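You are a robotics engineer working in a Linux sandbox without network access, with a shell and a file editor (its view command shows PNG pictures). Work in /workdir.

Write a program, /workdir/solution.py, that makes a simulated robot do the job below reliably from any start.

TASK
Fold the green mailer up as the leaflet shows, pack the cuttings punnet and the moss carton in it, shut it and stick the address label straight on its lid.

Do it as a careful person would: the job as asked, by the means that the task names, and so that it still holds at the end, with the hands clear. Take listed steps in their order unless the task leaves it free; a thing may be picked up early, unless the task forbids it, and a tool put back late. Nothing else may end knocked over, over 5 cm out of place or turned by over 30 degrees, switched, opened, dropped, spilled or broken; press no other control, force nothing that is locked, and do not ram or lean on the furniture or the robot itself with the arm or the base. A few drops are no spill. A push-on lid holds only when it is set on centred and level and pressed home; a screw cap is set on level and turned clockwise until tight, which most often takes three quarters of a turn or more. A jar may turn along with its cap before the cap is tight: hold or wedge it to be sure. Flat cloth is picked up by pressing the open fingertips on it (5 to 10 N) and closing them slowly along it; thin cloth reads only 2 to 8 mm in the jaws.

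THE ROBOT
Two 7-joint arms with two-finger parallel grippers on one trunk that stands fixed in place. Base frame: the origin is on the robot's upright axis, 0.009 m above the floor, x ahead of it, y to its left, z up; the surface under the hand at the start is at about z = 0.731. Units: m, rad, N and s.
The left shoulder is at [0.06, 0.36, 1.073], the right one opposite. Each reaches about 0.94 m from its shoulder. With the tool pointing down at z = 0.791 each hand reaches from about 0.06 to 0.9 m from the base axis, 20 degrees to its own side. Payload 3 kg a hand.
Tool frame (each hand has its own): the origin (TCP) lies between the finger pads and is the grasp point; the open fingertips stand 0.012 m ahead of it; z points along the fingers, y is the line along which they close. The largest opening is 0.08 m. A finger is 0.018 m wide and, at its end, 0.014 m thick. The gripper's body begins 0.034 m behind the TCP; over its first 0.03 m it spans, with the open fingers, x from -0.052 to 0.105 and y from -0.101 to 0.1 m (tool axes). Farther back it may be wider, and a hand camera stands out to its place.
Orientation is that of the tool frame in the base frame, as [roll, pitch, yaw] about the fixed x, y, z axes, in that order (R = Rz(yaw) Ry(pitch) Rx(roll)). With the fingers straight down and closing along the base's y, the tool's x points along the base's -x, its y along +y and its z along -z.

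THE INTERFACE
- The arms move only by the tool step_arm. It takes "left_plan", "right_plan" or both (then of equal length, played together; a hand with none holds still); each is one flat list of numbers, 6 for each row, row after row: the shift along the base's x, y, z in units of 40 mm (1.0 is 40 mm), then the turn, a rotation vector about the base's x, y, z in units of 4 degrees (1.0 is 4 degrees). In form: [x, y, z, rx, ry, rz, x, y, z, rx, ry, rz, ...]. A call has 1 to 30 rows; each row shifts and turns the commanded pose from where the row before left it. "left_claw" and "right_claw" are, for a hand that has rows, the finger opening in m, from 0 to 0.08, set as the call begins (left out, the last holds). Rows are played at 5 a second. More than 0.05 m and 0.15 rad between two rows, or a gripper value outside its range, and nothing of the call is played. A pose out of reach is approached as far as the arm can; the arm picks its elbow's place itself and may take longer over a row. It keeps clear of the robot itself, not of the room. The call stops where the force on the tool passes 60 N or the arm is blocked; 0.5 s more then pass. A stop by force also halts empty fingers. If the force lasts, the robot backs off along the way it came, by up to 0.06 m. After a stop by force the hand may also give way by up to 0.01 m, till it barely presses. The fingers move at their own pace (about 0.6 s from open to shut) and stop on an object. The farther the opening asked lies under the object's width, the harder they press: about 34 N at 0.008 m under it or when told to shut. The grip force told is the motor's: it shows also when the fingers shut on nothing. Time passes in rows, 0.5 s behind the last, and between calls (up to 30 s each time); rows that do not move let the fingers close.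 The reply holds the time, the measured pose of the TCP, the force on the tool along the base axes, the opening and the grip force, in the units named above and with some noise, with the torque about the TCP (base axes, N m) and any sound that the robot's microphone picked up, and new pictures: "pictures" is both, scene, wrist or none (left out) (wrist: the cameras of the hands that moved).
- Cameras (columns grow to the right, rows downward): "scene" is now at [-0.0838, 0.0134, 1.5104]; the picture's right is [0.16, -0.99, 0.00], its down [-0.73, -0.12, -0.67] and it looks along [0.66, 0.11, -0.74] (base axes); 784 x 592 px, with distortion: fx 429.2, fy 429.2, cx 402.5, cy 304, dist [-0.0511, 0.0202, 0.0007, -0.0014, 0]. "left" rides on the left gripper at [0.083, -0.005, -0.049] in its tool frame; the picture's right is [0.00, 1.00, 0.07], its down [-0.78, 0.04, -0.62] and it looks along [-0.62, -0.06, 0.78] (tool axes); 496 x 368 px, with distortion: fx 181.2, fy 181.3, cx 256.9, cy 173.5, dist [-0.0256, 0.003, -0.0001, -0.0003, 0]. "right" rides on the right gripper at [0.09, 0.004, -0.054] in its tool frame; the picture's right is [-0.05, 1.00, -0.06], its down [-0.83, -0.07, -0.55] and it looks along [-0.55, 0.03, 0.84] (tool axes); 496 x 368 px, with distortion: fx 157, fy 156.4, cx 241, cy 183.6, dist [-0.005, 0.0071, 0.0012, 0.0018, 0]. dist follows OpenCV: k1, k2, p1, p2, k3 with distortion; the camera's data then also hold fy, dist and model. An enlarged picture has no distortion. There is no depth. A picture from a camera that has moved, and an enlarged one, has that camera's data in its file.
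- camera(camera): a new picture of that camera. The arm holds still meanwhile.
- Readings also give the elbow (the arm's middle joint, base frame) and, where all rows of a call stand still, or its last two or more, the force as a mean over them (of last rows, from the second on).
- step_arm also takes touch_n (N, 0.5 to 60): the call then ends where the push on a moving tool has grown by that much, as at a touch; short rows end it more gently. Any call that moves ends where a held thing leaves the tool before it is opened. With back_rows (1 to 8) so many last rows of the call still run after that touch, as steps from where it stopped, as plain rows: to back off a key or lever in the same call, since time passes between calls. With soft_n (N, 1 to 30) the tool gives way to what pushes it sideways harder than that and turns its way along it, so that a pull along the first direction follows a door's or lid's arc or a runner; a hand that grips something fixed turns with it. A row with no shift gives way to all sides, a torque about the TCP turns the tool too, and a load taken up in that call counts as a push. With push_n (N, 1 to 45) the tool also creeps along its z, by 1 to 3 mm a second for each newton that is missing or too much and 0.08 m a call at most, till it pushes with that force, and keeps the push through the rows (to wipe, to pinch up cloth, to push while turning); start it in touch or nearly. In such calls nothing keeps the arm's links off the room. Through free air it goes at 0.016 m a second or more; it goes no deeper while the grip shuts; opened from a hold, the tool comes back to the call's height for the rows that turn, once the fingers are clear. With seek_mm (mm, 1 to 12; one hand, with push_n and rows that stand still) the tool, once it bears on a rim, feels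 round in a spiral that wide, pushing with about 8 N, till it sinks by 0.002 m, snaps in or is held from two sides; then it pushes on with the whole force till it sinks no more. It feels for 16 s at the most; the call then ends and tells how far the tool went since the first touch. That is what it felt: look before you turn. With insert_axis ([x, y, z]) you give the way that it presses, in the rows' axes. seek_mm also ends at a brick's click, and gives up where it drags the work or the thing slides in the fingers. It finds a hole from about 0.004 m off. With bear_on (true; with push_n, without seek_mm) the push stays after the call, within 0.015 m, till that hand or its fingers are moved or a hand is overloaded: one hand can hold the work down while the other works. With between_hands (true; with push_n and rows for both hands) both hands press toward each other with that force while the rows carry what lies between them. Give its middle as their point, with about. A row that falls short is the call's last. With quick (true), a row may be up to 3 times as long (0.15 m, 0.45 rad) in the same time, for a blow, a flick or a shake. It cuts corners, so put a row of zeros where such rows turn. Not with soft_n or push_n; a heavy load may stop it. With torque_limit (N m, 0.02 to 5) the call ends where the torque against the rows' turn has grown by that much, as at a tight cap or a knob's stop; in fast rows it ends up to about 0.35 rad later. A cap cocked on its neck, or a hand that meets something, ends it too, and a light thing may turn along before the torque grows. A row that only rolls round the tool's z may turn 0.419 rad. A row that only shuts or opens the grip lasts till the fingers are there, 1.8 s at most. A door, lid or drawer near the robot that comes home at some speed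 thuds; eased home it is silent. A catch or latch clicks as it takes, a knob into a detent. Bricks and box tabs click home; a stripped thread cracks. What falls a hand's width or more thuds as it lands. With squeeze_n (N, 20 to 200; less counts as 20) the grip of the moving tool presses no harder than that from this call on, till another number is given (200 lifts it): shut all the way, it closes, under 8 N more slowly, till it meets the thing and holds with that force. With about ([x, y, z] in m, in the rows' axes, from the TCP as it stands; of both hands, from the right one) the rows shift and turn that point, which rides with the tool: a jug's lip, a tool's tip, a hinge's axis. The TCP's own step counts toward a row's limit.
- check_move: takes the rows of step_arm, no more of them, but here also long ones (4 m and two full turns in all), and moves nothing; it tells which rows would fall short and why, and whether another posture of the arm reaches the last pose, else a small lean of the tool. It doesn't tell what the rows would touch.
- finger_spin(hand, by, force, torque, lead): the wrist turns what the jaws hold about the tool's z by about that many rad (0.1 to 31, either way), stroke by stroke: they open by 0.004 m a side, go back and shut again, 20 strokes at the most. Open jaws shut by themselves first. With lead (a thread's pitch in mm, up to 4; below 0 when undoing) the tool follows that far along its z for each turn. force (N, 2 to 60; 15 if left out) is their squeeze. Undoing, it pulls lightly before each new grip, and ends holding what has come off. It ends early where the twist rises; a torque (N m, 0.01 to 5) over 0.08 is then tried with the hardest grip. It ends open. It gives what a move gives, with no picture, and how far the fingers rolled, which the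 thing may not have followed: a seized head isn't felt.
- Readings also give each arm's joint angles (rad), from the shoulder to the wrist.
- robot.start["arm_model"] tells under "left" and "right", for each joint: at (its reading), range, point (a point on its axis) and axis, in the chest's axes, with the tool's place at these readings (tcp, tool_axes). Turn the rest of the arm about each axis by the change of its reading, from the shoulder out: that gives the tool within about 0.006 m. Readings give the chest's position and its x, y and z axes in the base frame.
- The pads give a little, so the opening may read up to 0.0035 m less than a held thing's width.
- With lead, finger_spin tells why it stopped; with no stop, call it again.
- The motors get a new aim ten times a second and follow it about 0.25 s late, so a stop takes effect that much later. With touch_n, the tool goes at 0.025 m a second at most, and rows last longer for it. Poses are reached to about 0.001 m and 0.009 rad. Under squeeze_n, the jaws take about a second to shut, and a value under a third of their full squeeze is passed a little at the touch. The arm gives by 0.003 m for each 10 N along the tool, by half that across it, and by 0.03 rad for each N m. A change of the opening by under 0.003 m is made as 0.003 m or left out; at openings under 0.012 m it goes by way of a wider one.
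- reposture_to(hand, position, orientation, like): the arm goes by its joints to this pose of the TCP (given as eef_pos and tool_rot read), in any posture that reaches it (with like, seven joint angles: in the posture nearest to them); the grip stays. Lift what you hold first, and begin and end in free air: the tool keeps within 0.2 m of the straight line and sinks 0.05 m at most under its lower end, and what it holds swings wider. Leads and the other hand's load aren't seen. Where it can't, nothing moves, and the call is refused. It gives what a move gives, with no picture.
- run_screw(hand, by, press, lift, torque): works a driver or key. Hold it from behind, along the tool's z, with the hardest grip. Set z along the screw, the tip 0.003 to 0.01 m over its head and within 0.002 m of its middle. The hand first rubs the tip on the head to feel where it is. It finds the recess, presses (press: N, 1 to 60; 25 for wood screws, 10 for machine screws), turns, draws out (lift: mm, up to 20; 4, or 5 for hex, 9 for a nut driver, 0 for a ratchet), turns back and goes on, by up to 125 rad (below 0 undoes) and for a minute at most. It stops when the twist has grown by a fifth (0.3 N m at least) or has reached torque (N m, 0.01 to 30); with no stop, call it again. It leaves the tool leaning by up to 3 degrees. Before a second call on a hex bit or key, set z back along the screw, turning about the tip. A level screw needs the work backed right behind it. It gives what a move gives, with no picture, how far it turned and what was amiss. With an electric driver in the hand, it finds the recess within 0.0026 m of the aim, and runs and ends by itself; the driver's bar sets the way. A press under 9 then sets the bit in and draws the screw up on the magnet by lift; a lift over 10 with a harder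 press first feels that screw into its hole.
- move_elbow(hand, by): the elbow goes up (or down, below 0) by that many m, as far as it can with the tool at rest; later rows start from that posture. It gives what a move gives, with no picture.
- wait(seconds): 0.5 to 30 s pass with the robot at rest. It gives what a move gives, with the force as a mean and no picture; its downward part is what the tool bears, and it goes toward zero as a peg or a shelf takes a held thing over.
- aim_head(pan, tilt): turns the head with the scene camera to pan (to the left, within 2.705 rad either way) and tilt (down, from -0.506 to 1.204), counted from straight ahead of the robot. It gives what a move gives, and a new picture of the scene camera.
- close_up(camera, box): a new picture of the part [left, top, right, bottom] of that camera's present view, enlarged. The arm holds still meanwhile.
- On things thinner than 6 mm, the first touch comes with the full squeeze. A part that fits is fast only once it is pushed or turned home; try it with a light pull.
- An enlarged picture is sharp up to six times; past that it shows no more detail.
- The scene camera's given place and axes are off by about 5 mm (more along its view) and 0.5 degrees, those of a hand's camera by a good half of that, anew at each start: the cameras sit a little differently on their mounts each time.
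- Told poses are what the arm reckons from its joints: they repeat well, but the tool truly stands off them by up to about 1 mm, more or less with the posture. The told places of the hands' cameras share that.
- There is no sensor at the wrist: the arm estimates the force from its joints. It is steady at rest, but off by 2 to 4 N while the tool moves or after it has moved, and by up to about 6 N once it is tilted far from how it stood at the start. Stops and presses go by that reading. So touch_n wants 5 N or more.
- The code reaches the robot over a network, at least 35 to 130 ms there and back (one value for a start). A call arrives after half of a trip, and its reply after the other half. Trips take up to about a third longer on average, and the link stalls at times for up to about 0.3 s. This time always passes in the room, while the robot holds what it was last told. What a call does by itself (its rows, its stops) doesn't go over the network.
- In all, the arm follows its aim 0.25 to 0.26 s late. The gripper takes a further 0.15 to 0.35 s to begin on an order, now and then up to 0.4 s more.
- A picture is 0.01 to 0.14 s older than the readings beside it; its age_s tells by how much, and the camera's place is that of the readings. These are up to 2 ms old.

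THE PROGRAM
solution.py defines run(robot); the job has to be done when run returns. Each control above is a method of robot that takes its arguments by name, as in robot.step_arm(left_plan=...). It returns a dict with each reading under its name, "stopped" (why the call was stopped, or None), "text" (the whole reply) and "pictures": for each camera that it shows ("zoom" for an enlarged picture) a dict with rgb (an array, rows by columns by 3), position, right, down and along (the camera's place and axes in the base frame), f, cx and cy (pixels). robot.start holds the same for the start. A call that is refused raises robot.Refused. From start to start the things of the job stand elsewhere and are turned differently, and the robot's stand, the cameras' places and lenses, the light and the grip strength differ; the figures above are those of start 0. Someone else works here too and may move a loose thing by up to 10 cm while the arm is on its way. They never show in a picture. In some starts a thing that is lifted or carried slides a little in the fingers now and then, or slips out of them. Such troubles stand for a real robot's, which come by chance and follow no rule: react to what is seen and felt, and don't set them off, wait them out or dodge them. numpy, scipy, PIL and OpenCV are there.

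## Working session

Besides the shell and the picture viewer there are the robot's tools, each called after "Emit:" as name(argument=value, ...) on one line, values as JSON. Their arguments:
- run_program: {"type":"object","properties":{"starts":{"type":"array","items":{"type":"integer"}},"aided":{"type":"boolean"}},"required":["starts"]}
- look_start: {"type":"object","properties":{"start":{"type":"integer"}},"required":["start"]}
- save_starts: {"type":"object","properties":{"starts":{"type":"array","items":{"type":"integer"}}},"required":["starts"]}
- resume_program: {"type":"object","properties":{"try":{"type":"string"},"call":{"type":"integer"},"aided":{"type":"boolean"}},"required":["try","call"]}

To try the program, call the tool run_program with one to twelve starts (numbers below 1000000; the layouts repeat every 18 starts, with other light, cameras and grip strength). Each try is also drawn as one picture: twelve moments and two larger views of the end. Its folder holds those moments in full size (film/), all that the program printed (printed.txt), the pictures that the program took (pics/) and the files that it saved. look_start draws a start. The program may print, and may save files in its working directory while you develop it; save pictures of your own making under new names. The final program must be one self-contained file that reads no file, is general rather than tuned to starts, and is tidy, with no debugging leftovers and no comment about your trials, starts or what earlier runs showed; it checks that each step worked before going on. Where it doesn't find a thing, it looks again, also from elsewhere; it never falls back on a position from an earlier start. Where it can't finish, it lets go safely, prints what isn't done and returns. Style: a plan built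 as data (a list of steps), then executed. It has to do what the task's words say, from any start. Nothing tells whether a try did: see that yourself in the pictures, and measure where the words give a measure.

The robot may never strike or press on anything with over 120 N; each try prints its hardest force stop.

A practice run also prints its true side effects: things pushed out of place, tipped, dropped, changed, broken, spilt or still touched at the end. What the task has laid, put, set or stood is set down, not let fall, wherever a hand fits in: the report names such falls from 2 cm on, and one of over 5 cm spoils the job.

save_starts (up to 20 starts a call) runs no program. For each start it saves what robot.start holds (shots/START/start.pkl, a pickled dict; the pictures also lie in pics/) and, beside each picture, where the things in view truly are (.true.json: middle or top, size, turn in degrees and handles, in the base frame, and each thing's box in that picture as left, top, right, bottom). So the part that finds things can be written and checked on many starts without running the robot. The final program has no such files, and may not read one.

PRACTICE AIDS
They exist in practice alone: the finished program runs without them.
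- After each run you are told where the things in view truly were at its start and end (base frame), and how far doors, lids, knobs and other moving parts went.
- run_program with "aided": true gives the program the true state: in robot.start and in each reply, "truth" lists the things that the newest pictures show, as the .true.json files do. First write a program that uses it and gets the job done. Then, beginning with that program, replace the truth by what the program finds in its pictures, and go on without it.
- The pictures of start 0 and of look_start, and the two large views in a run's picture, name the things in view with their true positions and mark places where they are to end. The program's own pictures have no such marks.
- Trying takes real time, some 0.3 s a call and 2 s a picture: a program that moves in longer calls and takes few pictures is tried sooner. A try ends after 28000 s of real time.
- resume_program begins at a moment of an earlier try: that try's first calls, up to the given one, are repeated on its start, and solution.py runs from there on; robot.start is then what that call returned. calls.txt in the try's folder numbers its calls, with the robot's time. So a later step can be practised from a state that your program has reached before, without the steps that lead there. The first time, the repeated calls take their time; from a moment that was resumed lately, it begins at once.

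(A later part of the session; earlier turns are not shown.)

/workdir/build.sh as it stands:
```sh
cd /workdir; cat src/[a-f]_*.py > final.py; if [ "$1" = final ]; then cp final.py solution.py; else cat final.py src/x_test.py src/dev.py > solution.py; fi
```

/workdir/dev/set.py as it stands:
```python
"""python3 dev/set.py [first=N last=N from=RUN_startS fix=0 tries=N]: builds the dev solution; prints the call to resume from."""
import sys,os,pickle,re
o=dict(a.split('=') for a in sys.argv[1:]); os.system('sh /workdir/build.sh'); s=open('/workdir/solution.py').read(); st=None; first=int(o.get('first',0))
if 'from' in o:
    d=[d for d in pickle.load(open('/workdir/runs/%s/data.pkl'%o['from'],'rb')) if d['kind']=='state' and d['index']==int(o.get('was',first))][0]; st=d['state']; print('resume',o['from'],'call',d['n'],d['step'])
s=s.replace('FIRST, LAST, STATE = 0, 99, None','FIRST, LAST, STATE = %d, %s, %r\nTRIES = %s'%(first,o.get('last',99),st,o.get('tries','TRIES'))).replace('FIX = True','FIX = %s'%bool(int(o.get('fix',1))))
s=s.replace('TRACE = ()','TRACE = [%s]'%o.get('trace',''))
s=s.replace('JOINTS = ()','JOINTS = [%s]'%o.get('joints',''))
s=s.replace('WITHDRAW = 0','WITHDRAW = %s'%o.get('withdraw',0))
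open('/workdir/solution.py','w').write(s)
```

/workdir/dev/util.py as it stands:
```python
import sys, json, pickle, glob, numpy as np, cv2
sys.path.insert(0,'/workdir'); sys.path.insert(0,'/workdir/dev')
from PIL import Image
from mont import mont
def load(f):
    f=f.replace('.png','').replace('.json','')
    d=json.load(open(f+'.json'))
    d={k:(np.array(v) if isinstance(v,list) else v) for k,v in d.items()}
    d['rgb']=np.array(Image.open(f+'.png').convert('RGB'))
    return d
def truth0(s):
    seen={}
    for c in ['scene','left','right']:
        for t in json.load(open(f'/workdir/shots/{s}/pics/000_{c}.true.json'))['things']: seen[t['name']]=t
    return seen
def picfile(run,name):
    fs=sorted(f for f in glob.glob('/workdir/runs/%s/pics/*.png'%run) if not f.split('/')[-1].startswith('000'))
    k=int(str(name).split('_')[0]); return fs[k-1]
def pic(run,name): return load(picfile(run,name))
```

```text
truly, parts that move: green mailer left outer wall turns from 90 (shut) to 0 (open) degrees: -0 at the start, -2 to 90.4 on the way, 89.6 at the end; green mailer left back ear turns from 90 (shut) to 0 (open) degrees: 0 at the start, -22.7 to 153.9 on the way, 89.5 at the end; green mailer back wall turns from 90 (shut) to 0 (open) degrees: -0 at the start, -0 to 146.1 on the way, 91.1 at the end; green mailer left wall top turns from 90 (shut) to 0 (open) degrees: -0 at the start, -0.4 to 99.5 on the way, 94.8 at the end; green mailer left front ear turns from 90 (shut) to 0 (open) degrees: -0 at the start, -10.3 to 152.2 on the way, 89.4 at the end; green mailer front wall turns from 90 (shut) to 0 (open) degrees: 0 at the start, 0 to 141.5 on the way, 89.3 at the end; green mailer left inner wall turns from 90 (shut) to 0 (open) degrees: -0 at the start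, -0 to 107.6 on the way, 84.6 at the end; green mailer left lid wing turns from 90 (shut) to 0 (open) degrees: 0 at the start, 0 to 168.1 on the way, 98.3 at the end
The mailer is folded, packed, shut and labelled.

start 138: the program ran to its end; ended at 1056 s after 590 calls; force stops 0; side effects: none; picture: runs/062_start138/film.png
truly, at the start (base frame, m): green mailer middle [0.545, 0.142, 0.74], turned 19.0 degrees; cuttings punnet middle [0.349, -0.137, 0.75], turned -64.0 degrees; green mailer inside top [0.544, 0.146, 0.742], turned 19.0 degrees; moss carton middle [0.497, -0.303, 0.747], turned 22.0 degrees; address label middle [0.483, -0.06, 0.814], turned -102.0 degrees; mailer leaflet middle [0.684, -0.268, 0.88], turned -97.0 degrees; green mailer back wall middle [0.517, 0.22, 0.74], turned to -0.0 degrees (shut 90.0, open 0.0); green mailer left back ear middle [0.417, 0.183, 0.74], turned to 0.0 degrees (shut 90.0, open 0.0); green mailer left outer wall middle [0.432, 0.102, 0.74], turned to -0.0 degrees (shut 90.0, open 0.0); green mailer lid middle [0.491, 0.297, 0.74], turned to -0.0 degrees (shut 90.0, open 0.0); green mailer front wall middle [0.572, 0.064, 0.74], turned to 0.0 degrees (shut 90.0, open 0.0); green mailer left wall top middle [0.399, 0.091, 0.74], turned to -0.0 degrees (shut 90.0, open 0.0); green mailer right back ear middle [0.619, 0.254, 0.74], turned to 0.0 degrees (shut 90.0, open 0.0); green mailer left lid wing middle [0.396, 0.264, 0.74], turned to 0.0 degrees (shut 90.0, open 0.0); green mailer left front ear middle [0.471, 0.029, 0.74], turned to -0.0 degrees (shut 90.0, open 0.0); green mailer right outer wall middle [0.658, 0.182, 0.74], turned to -0.0 degrees (shut 90.0, open 0.0)
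truly, at the end (base frame, m): green mailer middle [0.478, 0.224, 0.74], turned -98.0 degrees; address label middle [0.474, 0.205, 0.802], turned -99.0 degrees; corner post middle [0.513, -0.529, 0.807], turned -89.0 degrees; corner post middle [0.514, -0.566, 0.807], turned -89.0 degrees; clear pane middle [0.434, -0.522, 0.795], turned -76.0 degrees; green mailer left wall top middle [0.49, 0.309, 0.803], turned to 94.7 degrees (shut 90.0, open 0.0); clear pane middle [0.398, -0.531, 0.795], turned -76.0 degrees; corner post middle [0.514, -0.603, 0.807], turned -89.0 degrees; clear pane middle [0.362, -0.54, 0.795], turned -76.0 degrees; green mailer left lid wing middle [0.49, 0.298, 0.778], turned to 96.1 degrees (shut 90.0, open 0.0); green mailer left outer wall middle [0.491, 0.312, 0.772], turned to 89.6 degrees (shut 90.0, open 0.0); green mailer left inner wall middle [0.49, 0.305, 0.772], turned to 84.6 degrees (shut 90.0, open 0.0); green mailer left front ear middle [0.461, 0.313, 0.77], turned to 89.4 degrees (shut 90.0, open 0.0); corner post middle [0.515, -0.64, 0.807], turned -89.0 degrees; mailer leaflet middle [0.684, -0.268, 0.88], turned -97.0 degrees; green mailer lid middle [0.479, 0.224, 0.801], turned to 91.5 degrees (shut 90.0, open 0.0)
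truly, parts that move: green mailer back wall turns from 90 (shut) to 0 (open) degrees: -0 at the start, -0 to 146.4 on the way, 91.1 at the end; green mailer left back ear turns from 90 (shut) to 0 (open) degrees: 0 at the start, -23.5 to 149.2 on the way, 89.5 at the end; green mailer left outer wall turns from 90 (shut) to 0 (open) degrees: -0 at the start, -2.1 to 90.4 on the way, 89.6 at the end; green mailer lid turns from 90 (shut) to 0 (open) degrees: -0 at the start, -88.1 to 91.5 on the way, 91.5 at the end; green mailer front wall turns from 90 (shut) to 0 (open) degrees: 0 at the start, 0 to 141.5 on the way, 89.2 at the end; green mailer left wall top turns from 90 (shut) to 0 (open) degrees: -0 at the start, -0.2 to 99.3 on the way, 94.7 at the end; green mailer right back ear turns from 90 (shut) to 0 (open) degrees: 0 at the start, -23.7 to 152.2 on the way, 89.4 at the end; green mailer left lid wing turns from 90 (shut) to 0 (open) degrees: 0 at the start, 0 to 164.9 on the way, 96.1 at the end
Could not fold the right ears in: the right hand falls short, as joint 6, 7 at its end (1 is at the shoulder)
The mailer is folded, packed, shut and labelled.

start 139: the program ran to its end; ended at 891 s after 537 calls; force stops 0; side effects: none; picture: runs/062_start139/film.png
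truly, at the start (base frame, m): green mailer middle [0.552, 0.223, 0.736], turned -63.0 degrees; cuttings punnet middle [0.489, -0.305, 0.745], turned 80.0 degrees; green mailer inside top [0.555, 0.225, 0.737], turned -63.0 degrees; moss carton middle [0.484, -0.133, 0.742], turned -157.0 degrees; address label middle [0.601, -0.139, 0.809], turned -72.0 degrees; mailer leaflet middle [0.81, -0.274, 0.876], turned -91.0 degrees; green mailer back wall middle [0.626, 0.26, 0.736], turned to -0.0 degrees (shut 90.0, open 0.0); green mailer left back ear middle [0.576, 0.356, 0.736], turned to 0.0 degrees (shut 90.0, open 0.0); label feeder middle [0.644, -0.125, 0.772], turned -72.0 degrees; green mailer left outer wall middle [0.498, 0.33, 0.736], turned to -0.0 degrees (shut 90.0, open 0.0); green mailer lid middle [0.699, 0.297, 0.736], turned to -0.0 degrees (shut 90.0, open 0.0); green mailer left lid wing middle [0.653, 0.386, 0.736], turned to 0.0 degrees (shut 90.0, open 0.0); green mailer left wall top middle [0.482, 0.361, 0.736], turned to -0.0 degrees (shut 90.0, open 0.0); green mailer front wall middle [0.478, 0.186, 0.736], turned to 0.0 degrees (shut 90.0, open 0.0); green mailer left front ear middle [0.431, 0.282, 0.736], turned to -0.0 degrees (shut 90.0, open 0.0); green mailer left inner wall middle [0.467, 0.391, 0.736], turned to -0.0 degrees (shut 90.0, open 0.0)
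truly, at the end (base frame, m): green mailer middle [0.476, 0.182, 0.736], turned -93.0 degrees; address label middle [0.477, 0.163, 0.798], turned -93.0 degrees; clear pane middle [0.538, -0.578, 0.791], turned -79.0 degrees; clear pane middle [0.505, -0.585, 0.791], turned -79.0 degrees; corner post middle [0.661, -0.478, 0.803], turned -97.0 degrees; corner post middle [0.656, -0.515, 0.803], turned -97.0 degrees; clear pane middle [0.468, -0.593, 0.791], turned -79.0 degrees; green mailer left wall top middle [0.481, 0.267, 0.798], turned to 94.8 degrees (shut 90.0, open 0.0); corner post middle [0.652, -0.552, 0.803], turned -97.0 degrees; clear pane middle [0.427, -0.601, 0.791], turned -79.0 degrees; corner post middle [0.647, -0.589, 0.803], turned -97.0 degrees; green mailer left outer wall middle [0.482, 0.27, 0.767], turned to 89.6 degrees (shut 90.0, open 0.0); green mailer left lid wing middle [0.482, 0.255, 0.774], turned to 98.3 degrees (shut 90.0, open 0.0); green mailer left inner wall middle [0.481, 0.263, 0.767], turned to 84.6 degrees (shut 90.0, open 0.0); green mailer left front ear middle [0.452, 0.268, 0.766], turned to 89.4 degrees (shut 90.0, open 0.0); pane holder middle [0.485, -0.589, 0.747], turned -79.0 degrees
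truly, parts that move: green mailer back wall turns from 90 (shut) to 0 (open) degrees: -0 at the start, -0 to 146.5 on the way, 91.1 at the end; green mailer left back ear turns from 90 (shut) to 0 (open) degrees: 0 at the start, -23.2 to 150.7 on the way, 89.5 at the end; green mailer left outer wall turns from 90 (shut) to 0 (open) degrees: -0 at the start, -2 to 90.4 on the way, 89.6 at the end; green mailer lid turns from 90 (shut) to 0 (open) degrees: -0 at the start, -86.9 to 91.5 on the way, 91.5 at the end; green mailer left lid wing turns from 90 (shut) to 0 (open) degrees: 0 at the start, 0 to 164.8 on the way, 98.3 at the end; green mailer left wall top turns from 90 (shut) to 0 (open) degrees: -0 at the start, -0.5 to 99.4 on the way, 94.8 at the end; green mailer front wall turns from 90 (shut) to 0 (open) degrees: 0 at the start, 0 to 140.7 on the way, 89.3 at the end; green mailer left front ear turns from 90 (shut) to 0 (open) degrees: -0 at the start, -8.7 to 156 on the way, 89.4 at the end
The mailer is folded, packed, shut and labelled.

start 140: the program ran to its end; ended at 1061 s after 638 calls; force stops 2, the hardest at 66 N; side effects: none; picture: runs/062_start140/film.png
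truly, at the start (base frame, m): green mailer middle [0.447, 0.318, 0.749], turned -45.0 degrees; cuttings punnet middle [0.58, -0.101, 0.758], turned -164.0 degrees; green mailer inside top [0.45, 0.321, 0.75], turned -45.0 degrees; moss carton middle [0.454, 0.01, 0.756], turned 116.0 degrees; address label middle [0.554, 0.048, 0.823], turned -90.0 degrees; green mailer front wall middle [0.389, 0.259, 0.749], turned to 0.0 degrees (shut 90.0, open 0.0); label feeder middle [0.599, 0.048, 0.785], turned -90.0 degrees; green mailer back wall middle [0.505, 0.377, 0.749], turned to -0.0 degrees (shut 90.0, open 0.0); green mailer left outer wall middle [0.362, 0.403, 0.749], turned to -0.0 degrees (shut 90.0, open 0.0); green mailer left front ear middle [0.313, 0.336, 0.749], turned to -0.0 degrees (shut 90.0, open 0.0); green mailer right outer wall middle [0.532, 0.234, 0.749], turned to -0.0 degrees (shut 90.0, open 0.0); green mailer right front ear middle [0.466, 0.185, 0.749], turned to -0.0 degrees (shut 90.0, open 0.0); green mailer left back ear middle [0.428, 0.452, 0.749], turned to 0.0 degrees (shut 90.0, open 0.0); green mailer left wall top middle [0.337, 0.427, 0.749], turned to -0.0 degrees (shut 90.0, open 0.0); green mailer right back ear middle [0.581, 0.301, 0.749], turned to 0.0 degrees (shut 90.0, open 0.0); green mailer right wall top middle [0.557, 0.209, 0.749], turned to -0.0 degrees (shut 90.0, open 0.0)
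truly, at the end (base frame, m): green mailer middle [0.474, 0.236, 0.749], turned -87.0 degrees; address label middle [0.474, 0.218, 0.811], turned -88.0 degrees; light switch rocker middle [0.779, 0.499, 1.2], turned to 7.0 degrees (shut -7.0, open 7.0); green mailer left wall top middle [0.47, 0.321, 0.812], turned to 94.7 degrees (shut 90.0, open 0.0); clear pane middle [0.562, -0.347, 0.803], turned -115.0 degrees; clear pane middle [0.529, -0.331, 0.803], turned -115.0 degrees; clear pane middle [0.599, -0.363, 0.803], turned -115.0 degrees; clear pane middle [0.628, -0.377, 0.803], turned -115.0 degrees; green mailer left lid wing middle [0.472, 0.311, 0.787], turned to 96.7 degrees (shut 90.0, open 0.0); green mailer left outer wall middle [0.47, 0.325, 0.781], turned to 89.6 degrees (shut 90.0, open 0.0); green mailer left inner wall middle [0.47, 0.318, 0.781], turned to 84.7 degrees (shut 90.0, open 0.0); green mailer left front ear middle [0.441, 0.32, 0.779], turned to 89.4 degrees (shut 90.0, open 0.0); green mailer lid middle [0.475, 0.236, 0.81], turned to 91.5 degrees (shut 90.0, open 0.0); pane holder middle [0.581, -0.355, 0.76], turned -115.0 degrees; corner post middle [0.728, -0.404, 0.814], turned -94.0 degrees; corner post middle [0.731, -0.368, 0.814], turned -94.0 degrees
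truly, parts that move: green mailer front wall turns from 90 (shut) to 0 (open) degrees: 0 at the start, 0 to 143.2 on the way, 89.3 at the end; green mailer back wall turns from 90 (shut) to 0 (open) degrees: -0 at the start, -0 to 146.5 on the way, 91.1 at the end; green mailer left outer wall turns from 90 (shut) to 0 (open) degrees: -0 at the start, -2 to 90.4 on the way, 89.6 at the end; green mailer left front ear turns from 90 (shut) to 0 (open) degrees: -0 at the start, -14.1 to 154.4 on the way, 89.4 at the end; green mailer right outer wall turns from 90 (shut) to 0 (open) degrees: -0 at the start, -2 to 90.4 on the way, 89.6 at the end; green mailer right front ear turns from 90 (shut) to 0 (open) degrees: -0 at the start, -14.1 to 150.6 on the way, 89.4 at the end; green mailer left back ear turns from 90 (shut) to 0 (open) degrees: 0 at the start, -24 to 151.8 on the way, 89.5 at the end; green mailer left wall top turns from 90 (shut) to 0 (open) degrees: -0 at the start, -0.4 to 99.6 on the way, 94.7 at the end
Could not bring the mailer to the edge: stopped in row 5 (left hand): the force on the tool passed its limit at 60 N (the readings are from after the stop); the commanded pose is now the measured one
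Could not bring the mailer to the edge: stopped in row 5 (left hand): the force on the tool passed its limit at 66 N (the readings are from after the stop); the commanded pose is now the measured one
The mailer is folded, packed, shut and labelled.

start 141: the program ran to its end; ended at 944 s after 542 calls; force stops 0; side effects: none; picture: runs/062_start141/film.png
truly, at the start (base frame, m): green mailer middle [0.499, 0.314, 0.749], turned -103.0 degrees; cuttings punnet middle [0.578, -0.192, 0.759], turned 44.0 degrees; green mailer inside top [0.502, 0.313, 0.751], turned -103.0 degrees; moss carton middle [0.424, -0.246, 0.756], turned 100.0 degrees; address label middle [0.457, -0.006, 0.823], turned -102.0 degrees; label feeder middle [0.501, -0.015, 0.785], turned -102.0 degrees; green mailer front wall middle [0.418, 0.333, 0.749], turned to 0.0 degrees (shut 90.0, open 0.0); green mailer left outer wall middle [0.526, 0.431, 0.749], turned to -0.0 degrees (shut 90.0, open 0.0); green mailer left front ear middle [0.443, 0.437, 0.749], turned to -0.0 degrees (shut 90.0, open 0.0); green mailer back wall middle [0.58, 0.296, 0.749], turned to -0.0 degrees (shut 90.0, open 0.0); green mailer left wall top middle [0.533, 0.465, 0.749], turned to -0.0 degrees (shut 90.0, open 0.0); green mailer left back ear middle [0.602, 0.401, 0.749], turned to 0.0 degrees (shut 90.0, open 0.0); green mailer right front ear middle [0.395, 0.228, 0.749], turned to -0.0 degrees (shut 90.0, open 0.0); green mailer right outer wall middle [0.471, 0.197, 0.749], turned to -0.0 degrees (shut 90.0, open 0.0); green mailer left inner wall middle [0.541, 0.498, 0.749], turned to -0.0 degrees (shut 90.0, open 0.0); green mailer right back ear middle [0.554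, 0.191, 0.749], turned to 0.0 degrees (shut 90.0, open 0.0)
truly, at the end (base frame, m): green mailer middle [0.481, 0.232, 0.749], turned -94.0 degrees; address label middle [0.478, 0.211, 0.811], turned -95.0 degrees; light switch rocker middle [0.79, 0.362, 1.2], turned to 7.0 degrees (shut -7.0, open 7.0); clear pane middle [0.502, -0.475, 0.802], turned -58.0 degrees; clear pane middle [0.533, -0.456, 0.802], turned -58.0 degrees; corner post middle [0.593, -0.432, 0.813], turned -60.0 degrees; clear pane middle [0.472, -0.494, 0.802], turned -58.0 degrees; corner post middle [0.611, -0.462, 0.813], turned -60.0 degrees; clear pane middle [0.438, -0.515, 0.802], turned -58.0 degrees; green mailer left wall top middle [0.487, 0.317, 0.812], turned to 94.7 degrees (shut 90.0, open 0.0); corner post middle [0.629, -0.493, 0.813], turned -60.0 degrees; corner post middle [0.647, -0.524, 0.813], turned -60.0 degrees; green mailer left lid wing middle [0.488, 0.306, 0.787], turned to 95.9 degrees (shut 90.0, open 0.0); green mailer left outer wall middle [0.487, 0.32, 0.781], turned to 89.6 degrees (shut 90.0, open 0.0); green mailer left inner wall middle [0.487, 0.313, 0.781], turned to 84.6 degrees (shut 90.0, open 0.0); pane holder middle [0.485, -0.485, 0.76], turned -58.0 degrees
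truly, parts that move: green mailer front wall turns from 90 (shut) to 0 (open) degrees: 0 at the start, 0 to 142.4 on the way, 89.2 at the end; green mailer left outer wall turns from 90 (shut) to 0 (open) degrees: -0 at the start, -2 to 90.4 on the way, 89.6 at the end; green mailer left front ear turns from 90 (shut) to 0 (open) degrees: -0 at the start, -12.3 to 156.7 on the way, 89.4 at the end; green mailer back wall turns from 90 (shut) to 0 (open) degrees: -0 at the start, -0 to 146.7 on the way, 91.2 at the end; green mailer left wall top turns from 90 (shut) to 0 (open) degrees: -0 at the start, -0.3 to 98.9 on the way, 94.7 at the end; green mailer left back ear turns from 90 (shut) to 0 (open) degrees: 0 at the start, -23.2 to 149.4 on the way, 89.5 at the end; green mailer right front ear turns from 90 (shut) to 0 (open) degrees: -0 at the start, -12.3 to 153.8 on the way, 89.4 at the end; green mailer right outer wall turns from 90 (shut) to 0 (open) degrees: -0 at the start, -2 to 90.4 on the way, 89.6 at the end
The mailer is folded, packed, shut and labelled.

start 142: the program ran to its end; ended at 1252 s after 637 calls; force stops 0; side effects: none; picture: runs/062_start142/film.png
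truly, at the start (base frame, m): green mailer middle [0.567, 0.185, 0.741], turned -114.0 degrees; cuttings punnet middle [0.538, -0.174, 0.75], turned 27.0 degrees; green mailer inside top [0.571, 0.183, 0.742], turned -114.0 degrees; moss carton middle [0.483, -0.404, 0.748], turned -122.0 degrees; address label middle [0.566, -0.281, 0.815], turned -89.0 degrees; label feeder middle [0.611, -0.28, 0.777], turned -89.0 degrees; green mailer front wall middle [0.492, 0.219, 0.741], turned to 0.0 degrees (shut 90.0, open 0.0); green mailer right front ear middle [0.449, 0.12, 0.741], turned to -0.0 degrees (shut 90.0, open 0.0); green mailer left front ear middle [0.537, 0.316, 0.741], turned to -0.0 degrees (shut 90.0, open 0.0); green mailer right outer wall middle [0.518, 0.075, 0.741], turned to -0.0 degrees (shut 90.0, open 0.0); mailer leaflet middle [0.776, -0.332, 0.881], turned -94.0 degrees; green mailer right wall top middle [0.503, 0.044, 0.741], turned to -0.0 degrees (shut 90.0, open 0.0); green mailer left outer wall middle [0.617, 0.294, 0.741], turned to -0.0 degrees (shut 90.0, open 0.0); green mailer back wall middle [0.643, 0.15, 0.741], turned to -0.0 degrees (shut 90.0, open 0.0); green mailer right back ear middle [0.597, 0.053, 0.741], turned to 0.0 degrees (shut 90.0, open 0.0); green mailer right inner wall middle [0.489, 0.013, 0.741], turned to -0.0 degrees (shut 90.0, open 0.0)
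truly, at the end (base frame, m): green mailer middle [0.516, 0.128, 0.741], turned -90.0 degrees; cuttings punnet middle [0.52, 0.132, 0.753], turned 90.0 degrees; moss carton middle [0.521, 0.13, 0.773], turned -90.0 degrees; address label middle [0.566, -0.281, 0.815], turned -89.0 degrees; corner post middle [0.608, -0.566, 0.808], turned -59.0 degrees; corner post middle [0.628, -0.598, 0.808], turned -59.0 degrees; clear pane middle [0.479, -0.644, 0.796], turned -97.0 degrees; clear pane middle [0.438, -0.638, 0.796], turned -97.0 degrees; clear pane middle [0.516, -0.648, 0.796], turned -97.0 degrees; green mailer left lid wing middle [0.512, 0.203, 0.815], turned to 96.2 degrees (shut 90.0, open 0.0); clear pane middle [0.553, -0.653, 0.796], turned -97.0 degrees; green mailer left wall top middle [0.516, 0.213, 0.804], turned to 94.7 degrees (shut 90.0, open 0.0); corner post middle [0.647, -0.629, 0.808], turned -59.0 degrees; label feeder middle [0.611, -0.28, 0.777], turned -89.0 degrees; mailer leaflet middle [0.776, -0.332, 0.881], turned -94.0 degrees; green mailer tuck flap middle [0.461, 0.128, 0.852], turned to 59.9 degrees (shut 90.0, open 0.0)
truly, parts that move: green mailer front wall turns from 90 (shut) to 0 (open) degrees: 0 at the start, 0 to 142.4 on the way, 90.6 at the end; green mailer right front ear turns from 90 (shut) to 0 (open) degrees: -0 at the start, -12.3 to 154.6 on the way, 89.4 at the end; green mailer left front ear turns from 90 (shut) to 0 (open) degrees: -0 at the start, -12.3 to 155.5 on the way, 89.5 at the end; green mailer right outer wall turns from 90 (shut) to 0 (open) degrees: -0 at the start, -2 to 90.5 on the way, 89.6 at the end; green mailer right wall top turns from 90 (shut) to 0 (open) degrees: -0 at the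 start, -0.4 to 92.7 on the way, 91.2 at the end; green mailer left outer wall turns from 90 (shut) to 0 (open) degrees: -0 at the start, -2 to 90.4 on the way, 89.6 at the end; green mailer back wall turns from 90 (shut) to 0 (open) degrees: -0 at the start, -0 to 146.6 on the way, 91.2 at the end; green mailer right back ear turns from 90 (shut) to 0 (open) degrees: 0 at the start, -24.2 to 153.5 on the way, 89.4 at the end
Could not shut the lid: the lid stands at 40 degrees
Could not shut the lid: the lid stands at 39 degrees
Could not shut the lid: the lid stands at 39 degrees
Could not shut the lid: the lid stands at 39 degrees
Not done: shut the lid, set the box clear, stick the label on, press the label down.

start 143: the program ran to its end; ended at 1030 s after 577 calls; force stops 0; side effects: none; picture: runs/062_start143/film.png
truly, at the start (base frame, m): green mailer middle [0.569, 0.121, 0.734], turned -100.0 degrees; cuttings punnet middle [0.615, -0.349, 0.743], turned 86.0 degrees; green mailer inside top [0.573, 0.12, 0.735], turned -100.0 degrees; moss carton middle [0.45, -0.209, 0.741], turned 132.0 degrees; address label middle [0.579, -0.179, 0.807], turned -94.0 degrees; green mailer back wall middle [0.651, 0.107, 0.734], turned to -0.0 degrees (shut 90.0, open 0.0); green mailer left back ear middle [0.668, 0.213, 0.734], turned to 0.0 degrees (shut 90.0, open 0.0); green mailer left outer wall middle [0.589, 0.239, 0.734], turned to -0.0 degrees (shut 90.0, open 0.0); label feeder middle [0.624, -0.182, 0.77], turned -94.0 degrees; green mailer lid middle [0.732, 0.094, 0.734], turned to -0.0 degrees (shut 90.0, open 0.0); green mailer front wall middle [0.488, 0.135, 0.734], turned to 0.0 degrees (shut 90.0, open 0.0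); green mailer right back ear middle [0.632, 0.001, 0.734], turned to 0.0 degrees (shut 90.0, open 0.0); green mailer left lid wing middle [0.748, 0.192, 0.734], turned to 0.0 degrees (shut 90.0, open 0.0); green mailer left wall top middle [0.595, 0.274, 0.734], turned to -0.0 degrees (shut 90.0, open 0.0); mailer leaflet middle [0.786, -0.317, 0.874], turned -92.0 degrees; green mailer right outer wall middle [0.549, 0.003, 0.734], turned to -0.0 degrees (shut 90.0, open 0.0)
truly, at the end (base frame, m): green mailer middle [0.475, 0.149, 0.734], turned -92.0 degrees; address label middle [0.479, 0.129, 0.796], turned -91.0 degrees; clear pane middle [0.439, -0.535, 0.789], turned -123.0 degrees; clear pane middle [0.473, -0.558, 0.789], turned -123.0 degrees; clear pane middle [0.505, -0.578, 0.789], turned -123.0 degrees; clear pane middle [0.536, -0.598, 0.789], turned -123.0 degrees; corner post middle [0.633, -0.583, 0.8], turned -94.0 degrees; green mailer left wall top middle [0.477, 0.234, 0.796], turned to 94.8 degrees (shut 90.0, open 0.0); corner post middle [0.631, -0.62, 0.8], turned -94.0 degrees; pane holder middle [0.487, -0.567, 0.745], turned -123.0 degrees; green mailer left outer wall middle [0.478, 0.238, 0.765], turned to 89.6 degrees (shut 90.0, open 0.0); corner post middle [0.629, -0.658, 0.8], turned -94.0 degrees; green mailer left lid wing middle [0.479, 0.224, 0.771], turned to 94.5 degrees (shut 90.0, open 0.0); green mailer left inner wall middle [0.477, 0.231, 0.765], turned to 84.6 degrees (shut 90.0, open 0.0); green mailer left front ear middle [0.448, 0.235, 0.764], turned to 89.4 degrees (shut 90.0, open 0.0); mailer leaflet middle [0.786, -0.317, 0.874], turned -92.0 degrees
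truly, parts that move: green mailer back wall turns from 90 (shut) to 0 (open) degrees: -0 at the start, -0 to 146.4 on the way, 91.1 at the end; green mailer left back ear turns from 90 (shut) to 0 (open) degrees: 0 at the start, -23.1 to 149.4 on the way, 89.5 at the end; green mailer left outer wall turns from 90 (shut) to 0 (open) degrees: -0 at the start, -2 to 90.4 on the way, 89.6 at the end; green mailer lid turns from 90 (shut) to 0 (open) degrees: -0 at the start, -87.9 to 91.5 on the way, 91.5 at the end; green mailer front wall turns from 90 (shut) to 0 (open) degrees: 0 at the start, 0 to 141.3 on the way, 89.3 at the end; green mailer right back ear turns from 90 (shut) to 0 (open) degrees: 0 at the start, -24.2 to 155.7 on the way, 89.4 at the end; green mailer left lid wing turns from 90 (shut) to 0 (open) degrees: 0 at the start, 0 to 167.3 on the way, 94.5 at the end; green mailer left wall top turns from 90 (shut) to 0 (open) degrees: -0 at the start, -0.4 to 99.3 on the way, 94.8 at the end
Could not pack the carton: the carton is not between the fingers
The mailer is folded, packed, shut and labelled.
```

```bash
cd /workdir && grep -A40 "STEP 21" runs/062_start142/log.txt | cut -c1-200; ls runs/062_start142/ runs/062_start142/film
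```

```text
415 722s STEP 21 pack the punnet | before: 19 5
418 728s   find punnet 114_right True
430 750s   rode 115_right [0.68 0.87]
433 753s   find punnet 117_right True
438 756s   look 118 0.72  
438 756s STEP 22 pack the carton | before: 19 6
441 760s   find carton 121_right True
454 788s   rode 122_right [0.3  0.92]
457 791s   find carton 124_right True
462 794s   look 125 0.74  
462 794s STEP 23 shut the lid | before: 19 7
470 803s   look 128 0.80  
491 849s   look 131 0.67  bw=92? l=40? tf=86? 
491 849s !! Could not shut the lid: the lid stands at 40 degrees
513 914s   look 134 0.73  l=53? 
535 968s   look 137 0.67  l=39? 
535 968s !! Could not shut the lid: the lid stands at 39 degrees
557 1032s   look 140 0.74  l=54? 
579 1085s   look 143 0.64  l=39? 
579 1085s !! Could not shut the lid: the lid stands at 39 degrees
601 1149s   look 146 0.70  l=52? tf=80? 
623 1203s   look 149 0.65  l=39? 
623 1203s !! Could not shut the lid: the lid stands at 39 degrees
637 1252s !! Not done: shut the lid, set the box clear, stick the label on, press the label down.
637 1252s END
runs/062_start142/:
calls.txt
data.pkl
film
film.png
log.txt
pics
printed.txt
solution.py

runs/062_start142/film:
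00_0s.png
01_77s.png
02_130s.png
03_270s.png
04_381s.png
05_522s.png
06_618s.png
07_757s.png
08_849s.png
09_968s.png
10_1085s.png
11_1252s.png
```

```bash
cd /workdir && grep -A40 "STEP 14" runs/062_start136/log.txt | cut -c1-330; echo; grep -B3 -A12 "STEP 11" runs/062_start138/log.txt | cut -c1-330; echo;  sed -n '/STEP 4 /,/STEP 5 /p' runs/062_start140/log.txt | cut -c1-200; echo; sed -n '/STEP 22 /,/STEP 23 /p' runs/062_start143/log.txt | cut -c1-200
```

```text
241 412s STEP 14 roll the right wall in | before: 2 20
249 425s   look 075 0.83  bw=86? 
256 434s   look 078 0.79  fw=86? bw=82? 
272 464s   > heard: click
278 473s STEP 15 roll the left wall in | before: 8 18
288 488s   look 081 0.89  fw=92? bw=87? row=90? rwt=90? riw=90? 
295 495s   look 084 0.87  
306 520s   > left hand out of reach, approached as far as the arm can: row 1 (row 1: the arm would meet the other arm; short by 0.005 m and 0.087 rad)
306 520s   > stopped in row 2 (left hand): the held thing left the tool; the comman
306 520s !! Could not roll the left wall in: the left hand falls short, as the arm would meet the other arm
327 579s   look 087 0.66  fw=85? 
336 600s   look 090 0.79  fw=91? 
343 610s   look 093 0.80  low=50? lwt=56? liw=37? 
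364 654s !! Could not roll the left wall in: the tab did not click
385 711s   look 096 0.80  
394 732s   look 099 0.85  
401 742s   look 102 0.82  
430 796s !! Could not roll the left wall in: the tab did not click
451 854s   look 105 0.79  
460 875s   look 108 0.84  
467 885s   look 111 0.79  
498 947s !! Could not roll the left wall in: the tab did not click
512 991s !! Not done: roll the left wall in, fold the left wing, put the box in place, fold the right wing, draw the box near, fold the tuck flap, pack the punnet, pack the carton, shut the lid, set the box clear, stick the label on, press the label down.
512 991s END

142 232s   look 049 0.76  l=5? 
153 259s   look 052 0.75  fw=83? bw=74? 
153 259s STEP 10 put the walled mailer in place | before: 33 12
153 259s STEP 11 fold the right ears in | before: 0 0
158 265s   look 055 0.72  
165 283s   > right hand out of reach, approached as far as the arm can: row 3 (row 3: joint 6, 7 at its end (1 is at the shoulder); short by 0.016 m and 0.0 rad)
165 283s !! Could not fold the right ears in: the right hand falls short, as joint 6, 7 at its end (1 is at the shoulder)
185 344s   look 058 0.86  bw=85? 
196 364s   look 061 0.75  
218 422s   look 064 0.77  fw=70? bw=67? rfe=92? rbe=92? 
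218 422s STEP 12 fold the left ears in | before: 41 4
229 443s   look 067 0.78  
250 494s   look 070 0.73  lfe=89? lbe=86? 
250 494s STEP 13 set the back wall upright | before: 3 24
255 508s STEP 14 roll the right wall in | before: 2 24
263 519s   look 073 0.81  bw=85? 

44 65s STEP 4 bring the mailer to the edge | before: 3 8
50 73s   look 013 0.88  
60 88s   look 016 0.79  
64 91s   look 019 0.84  
69 98s   > stopped in row 5 (left hand): the force on the tool passed its limit a
69 98s !! Could not bring the mailer to the edge: stopped in row 5 (left hand): the force on the tool passed its limit at 60 N (the readings are from after the stop); the commanded pose is now the mea
81 122s   look 022 0.83  
86 130s   > stopped in row 5 (left hand): the force on the tool passed its limit a
86 130s !! Could not bring the mailer to the edge: stopped in row 5 (left hand): the force on the tool passed its limit at 66 N (the readings are from after the stop); the commanded pose is now the me
100 156s   look 025 0.87  
104 158s   look 028 0.87  
114 170s   look 031 0.87  
114 170s STEP 5 tune the cameras | before: 21 3

408 709s STEP 22 pack the carton | before: 25 6
411 713s   find carton 112_right True
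416 725s !! Could not pack the carton: the carton is not between the fingers
439 793s   look 113 0.83  bw=88? l=-52? 
448 814s   find carton 116_right True
451 816s   find carton 117_right True
464 846s   rode 118_right [0.21 0.76]
467 849s   find carton 120_right True
472 854s   look 121 0.79  
472 854s STEP 23 shut the lid | before: 23 3
```

```bash
cd /workdir && cat dev/m.py | head -30; ls runs/062_start142/pics | tail -40 | tr '\n' ' '; sed -n 462,492p runs/062_start142/calls.txt | cut -c1-200
```

```text
"""python3 dev/m.py RUN_startS k1,k2,... [cols scale]: montage of the k-th pictures of a run -> /tmp/m.png"""
import sys; sys.path.insert(0,'/workdir/dev')
from util import *
fs=[picfile(sys.argv[1],k) for k in sys.argv[2].split(',')]; print([f.split('/')[-1] for f in fs])
ims=[cv2.resize(np.array(Image.open(f).convert('RGB')),(640,480),interpolation=cv2.INTER_CUBIC) for f in fs]
mont(ims,'/tmp/m.png',int(sys.argv[3]) if len(sys.argv)>3 else min(3,len(fs)),float(sys.argv[4]) if len(sys.argv)>4 else 0.8)
526_left.json 526_left.png 527_right.json 527_right.png 548_scene.json 548_scene.png 549_left.json 549_left.png 550_right.json 550_right.png 571_scene.json 571_scene.png 572_left.json 572_left.png 573_right.json 573_right.png 594_scene.json 594_scene.png 595_left.json 595_left.png 596_right.json 596_right.png 616_scene.json 616_scene.png 617_left.json 617_left.png 618_right.json 618_right.png 639_scene.json 639_scene.png 640_left.json 640_left.png 641_right.json 641_right.png 661_scene.json 661_scene.png 662_left.json 662_left.png 663_right.json 663_right.png 462 794.1 s camera
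463 796.4 s step_arm
464 797.4 s step_arm
465 798.2 s step_arm
466 801.4 s step_arm
467 803.0 s step_arm
468 803.2 s camera
469 803.3 s camera
470 803.5 s camera
471 807.7 s step_arm
472 809.3 s step_arm
473 810.5 s step_arm
474 811.6 s step_arm
475 813.2 s step_arm
476 815.5 s step_arm
477 816.9 s step_arm
478 822.1 s step_arm
479 826.5 s step_arm
480 827.8 s step_arm
481 828.8 s step_arm
482 830.0 s step_arm
483 831.7 s step_arm
484 833.5 s step_arm
485 844.1 s wait
486 846.2 s step_arm
487 848.2 s step_arm
488 849.0 s step_arm
489 849.1 s camera
490 849.3 s camera
491 849.4 s camera
492 851.7 s step_arm
```

View /workdir/runs/062_start142/film.png

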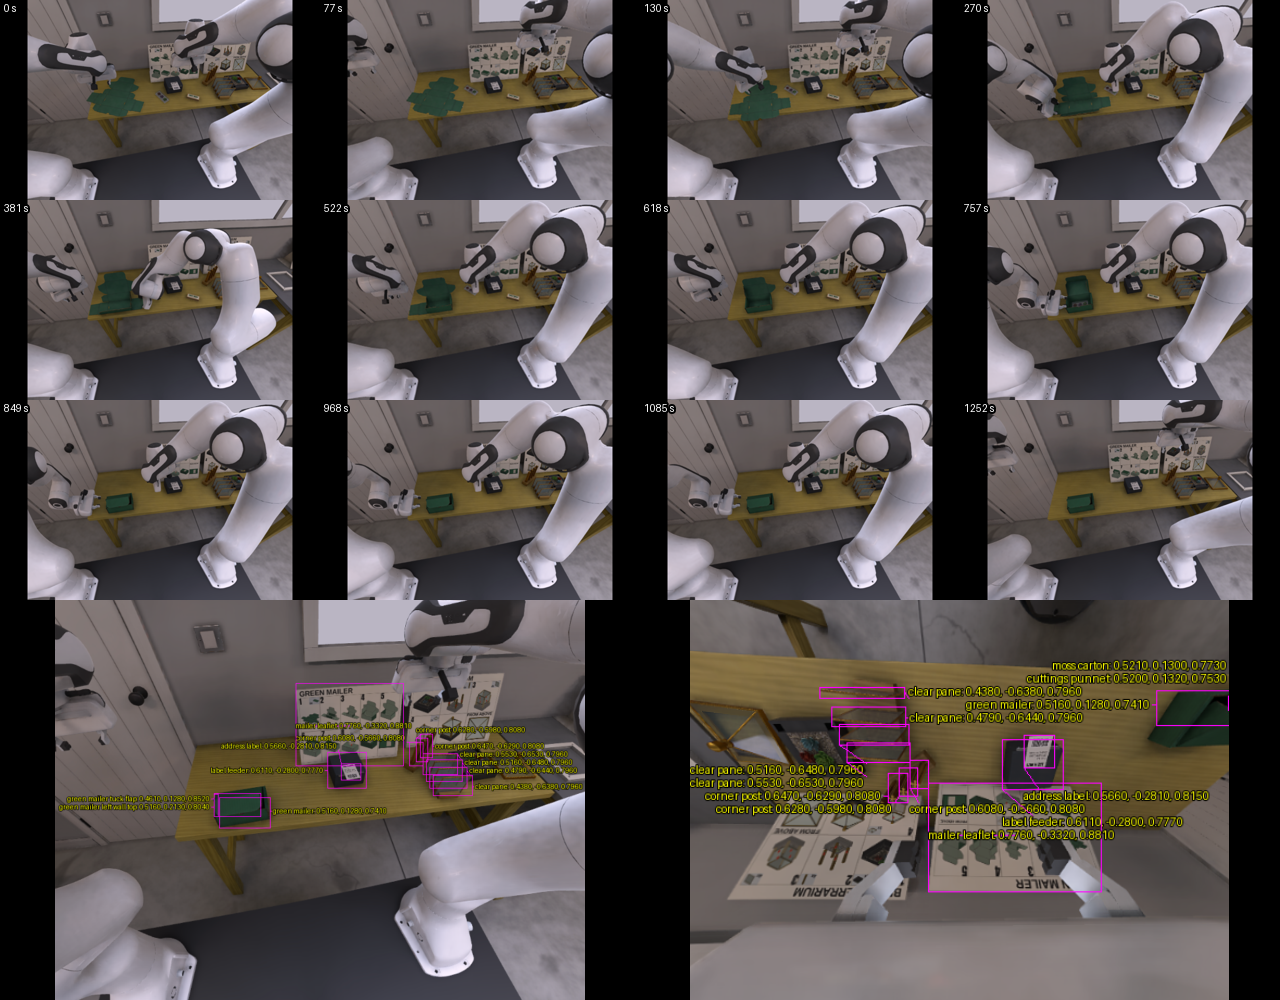

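```bash
cd /workdir && python3 dev/set.py first=23 last=23 from=062_start142 fix=0 tries=1 trace=23
```

```text
resume 062_start142 call 462 shut the lid
```

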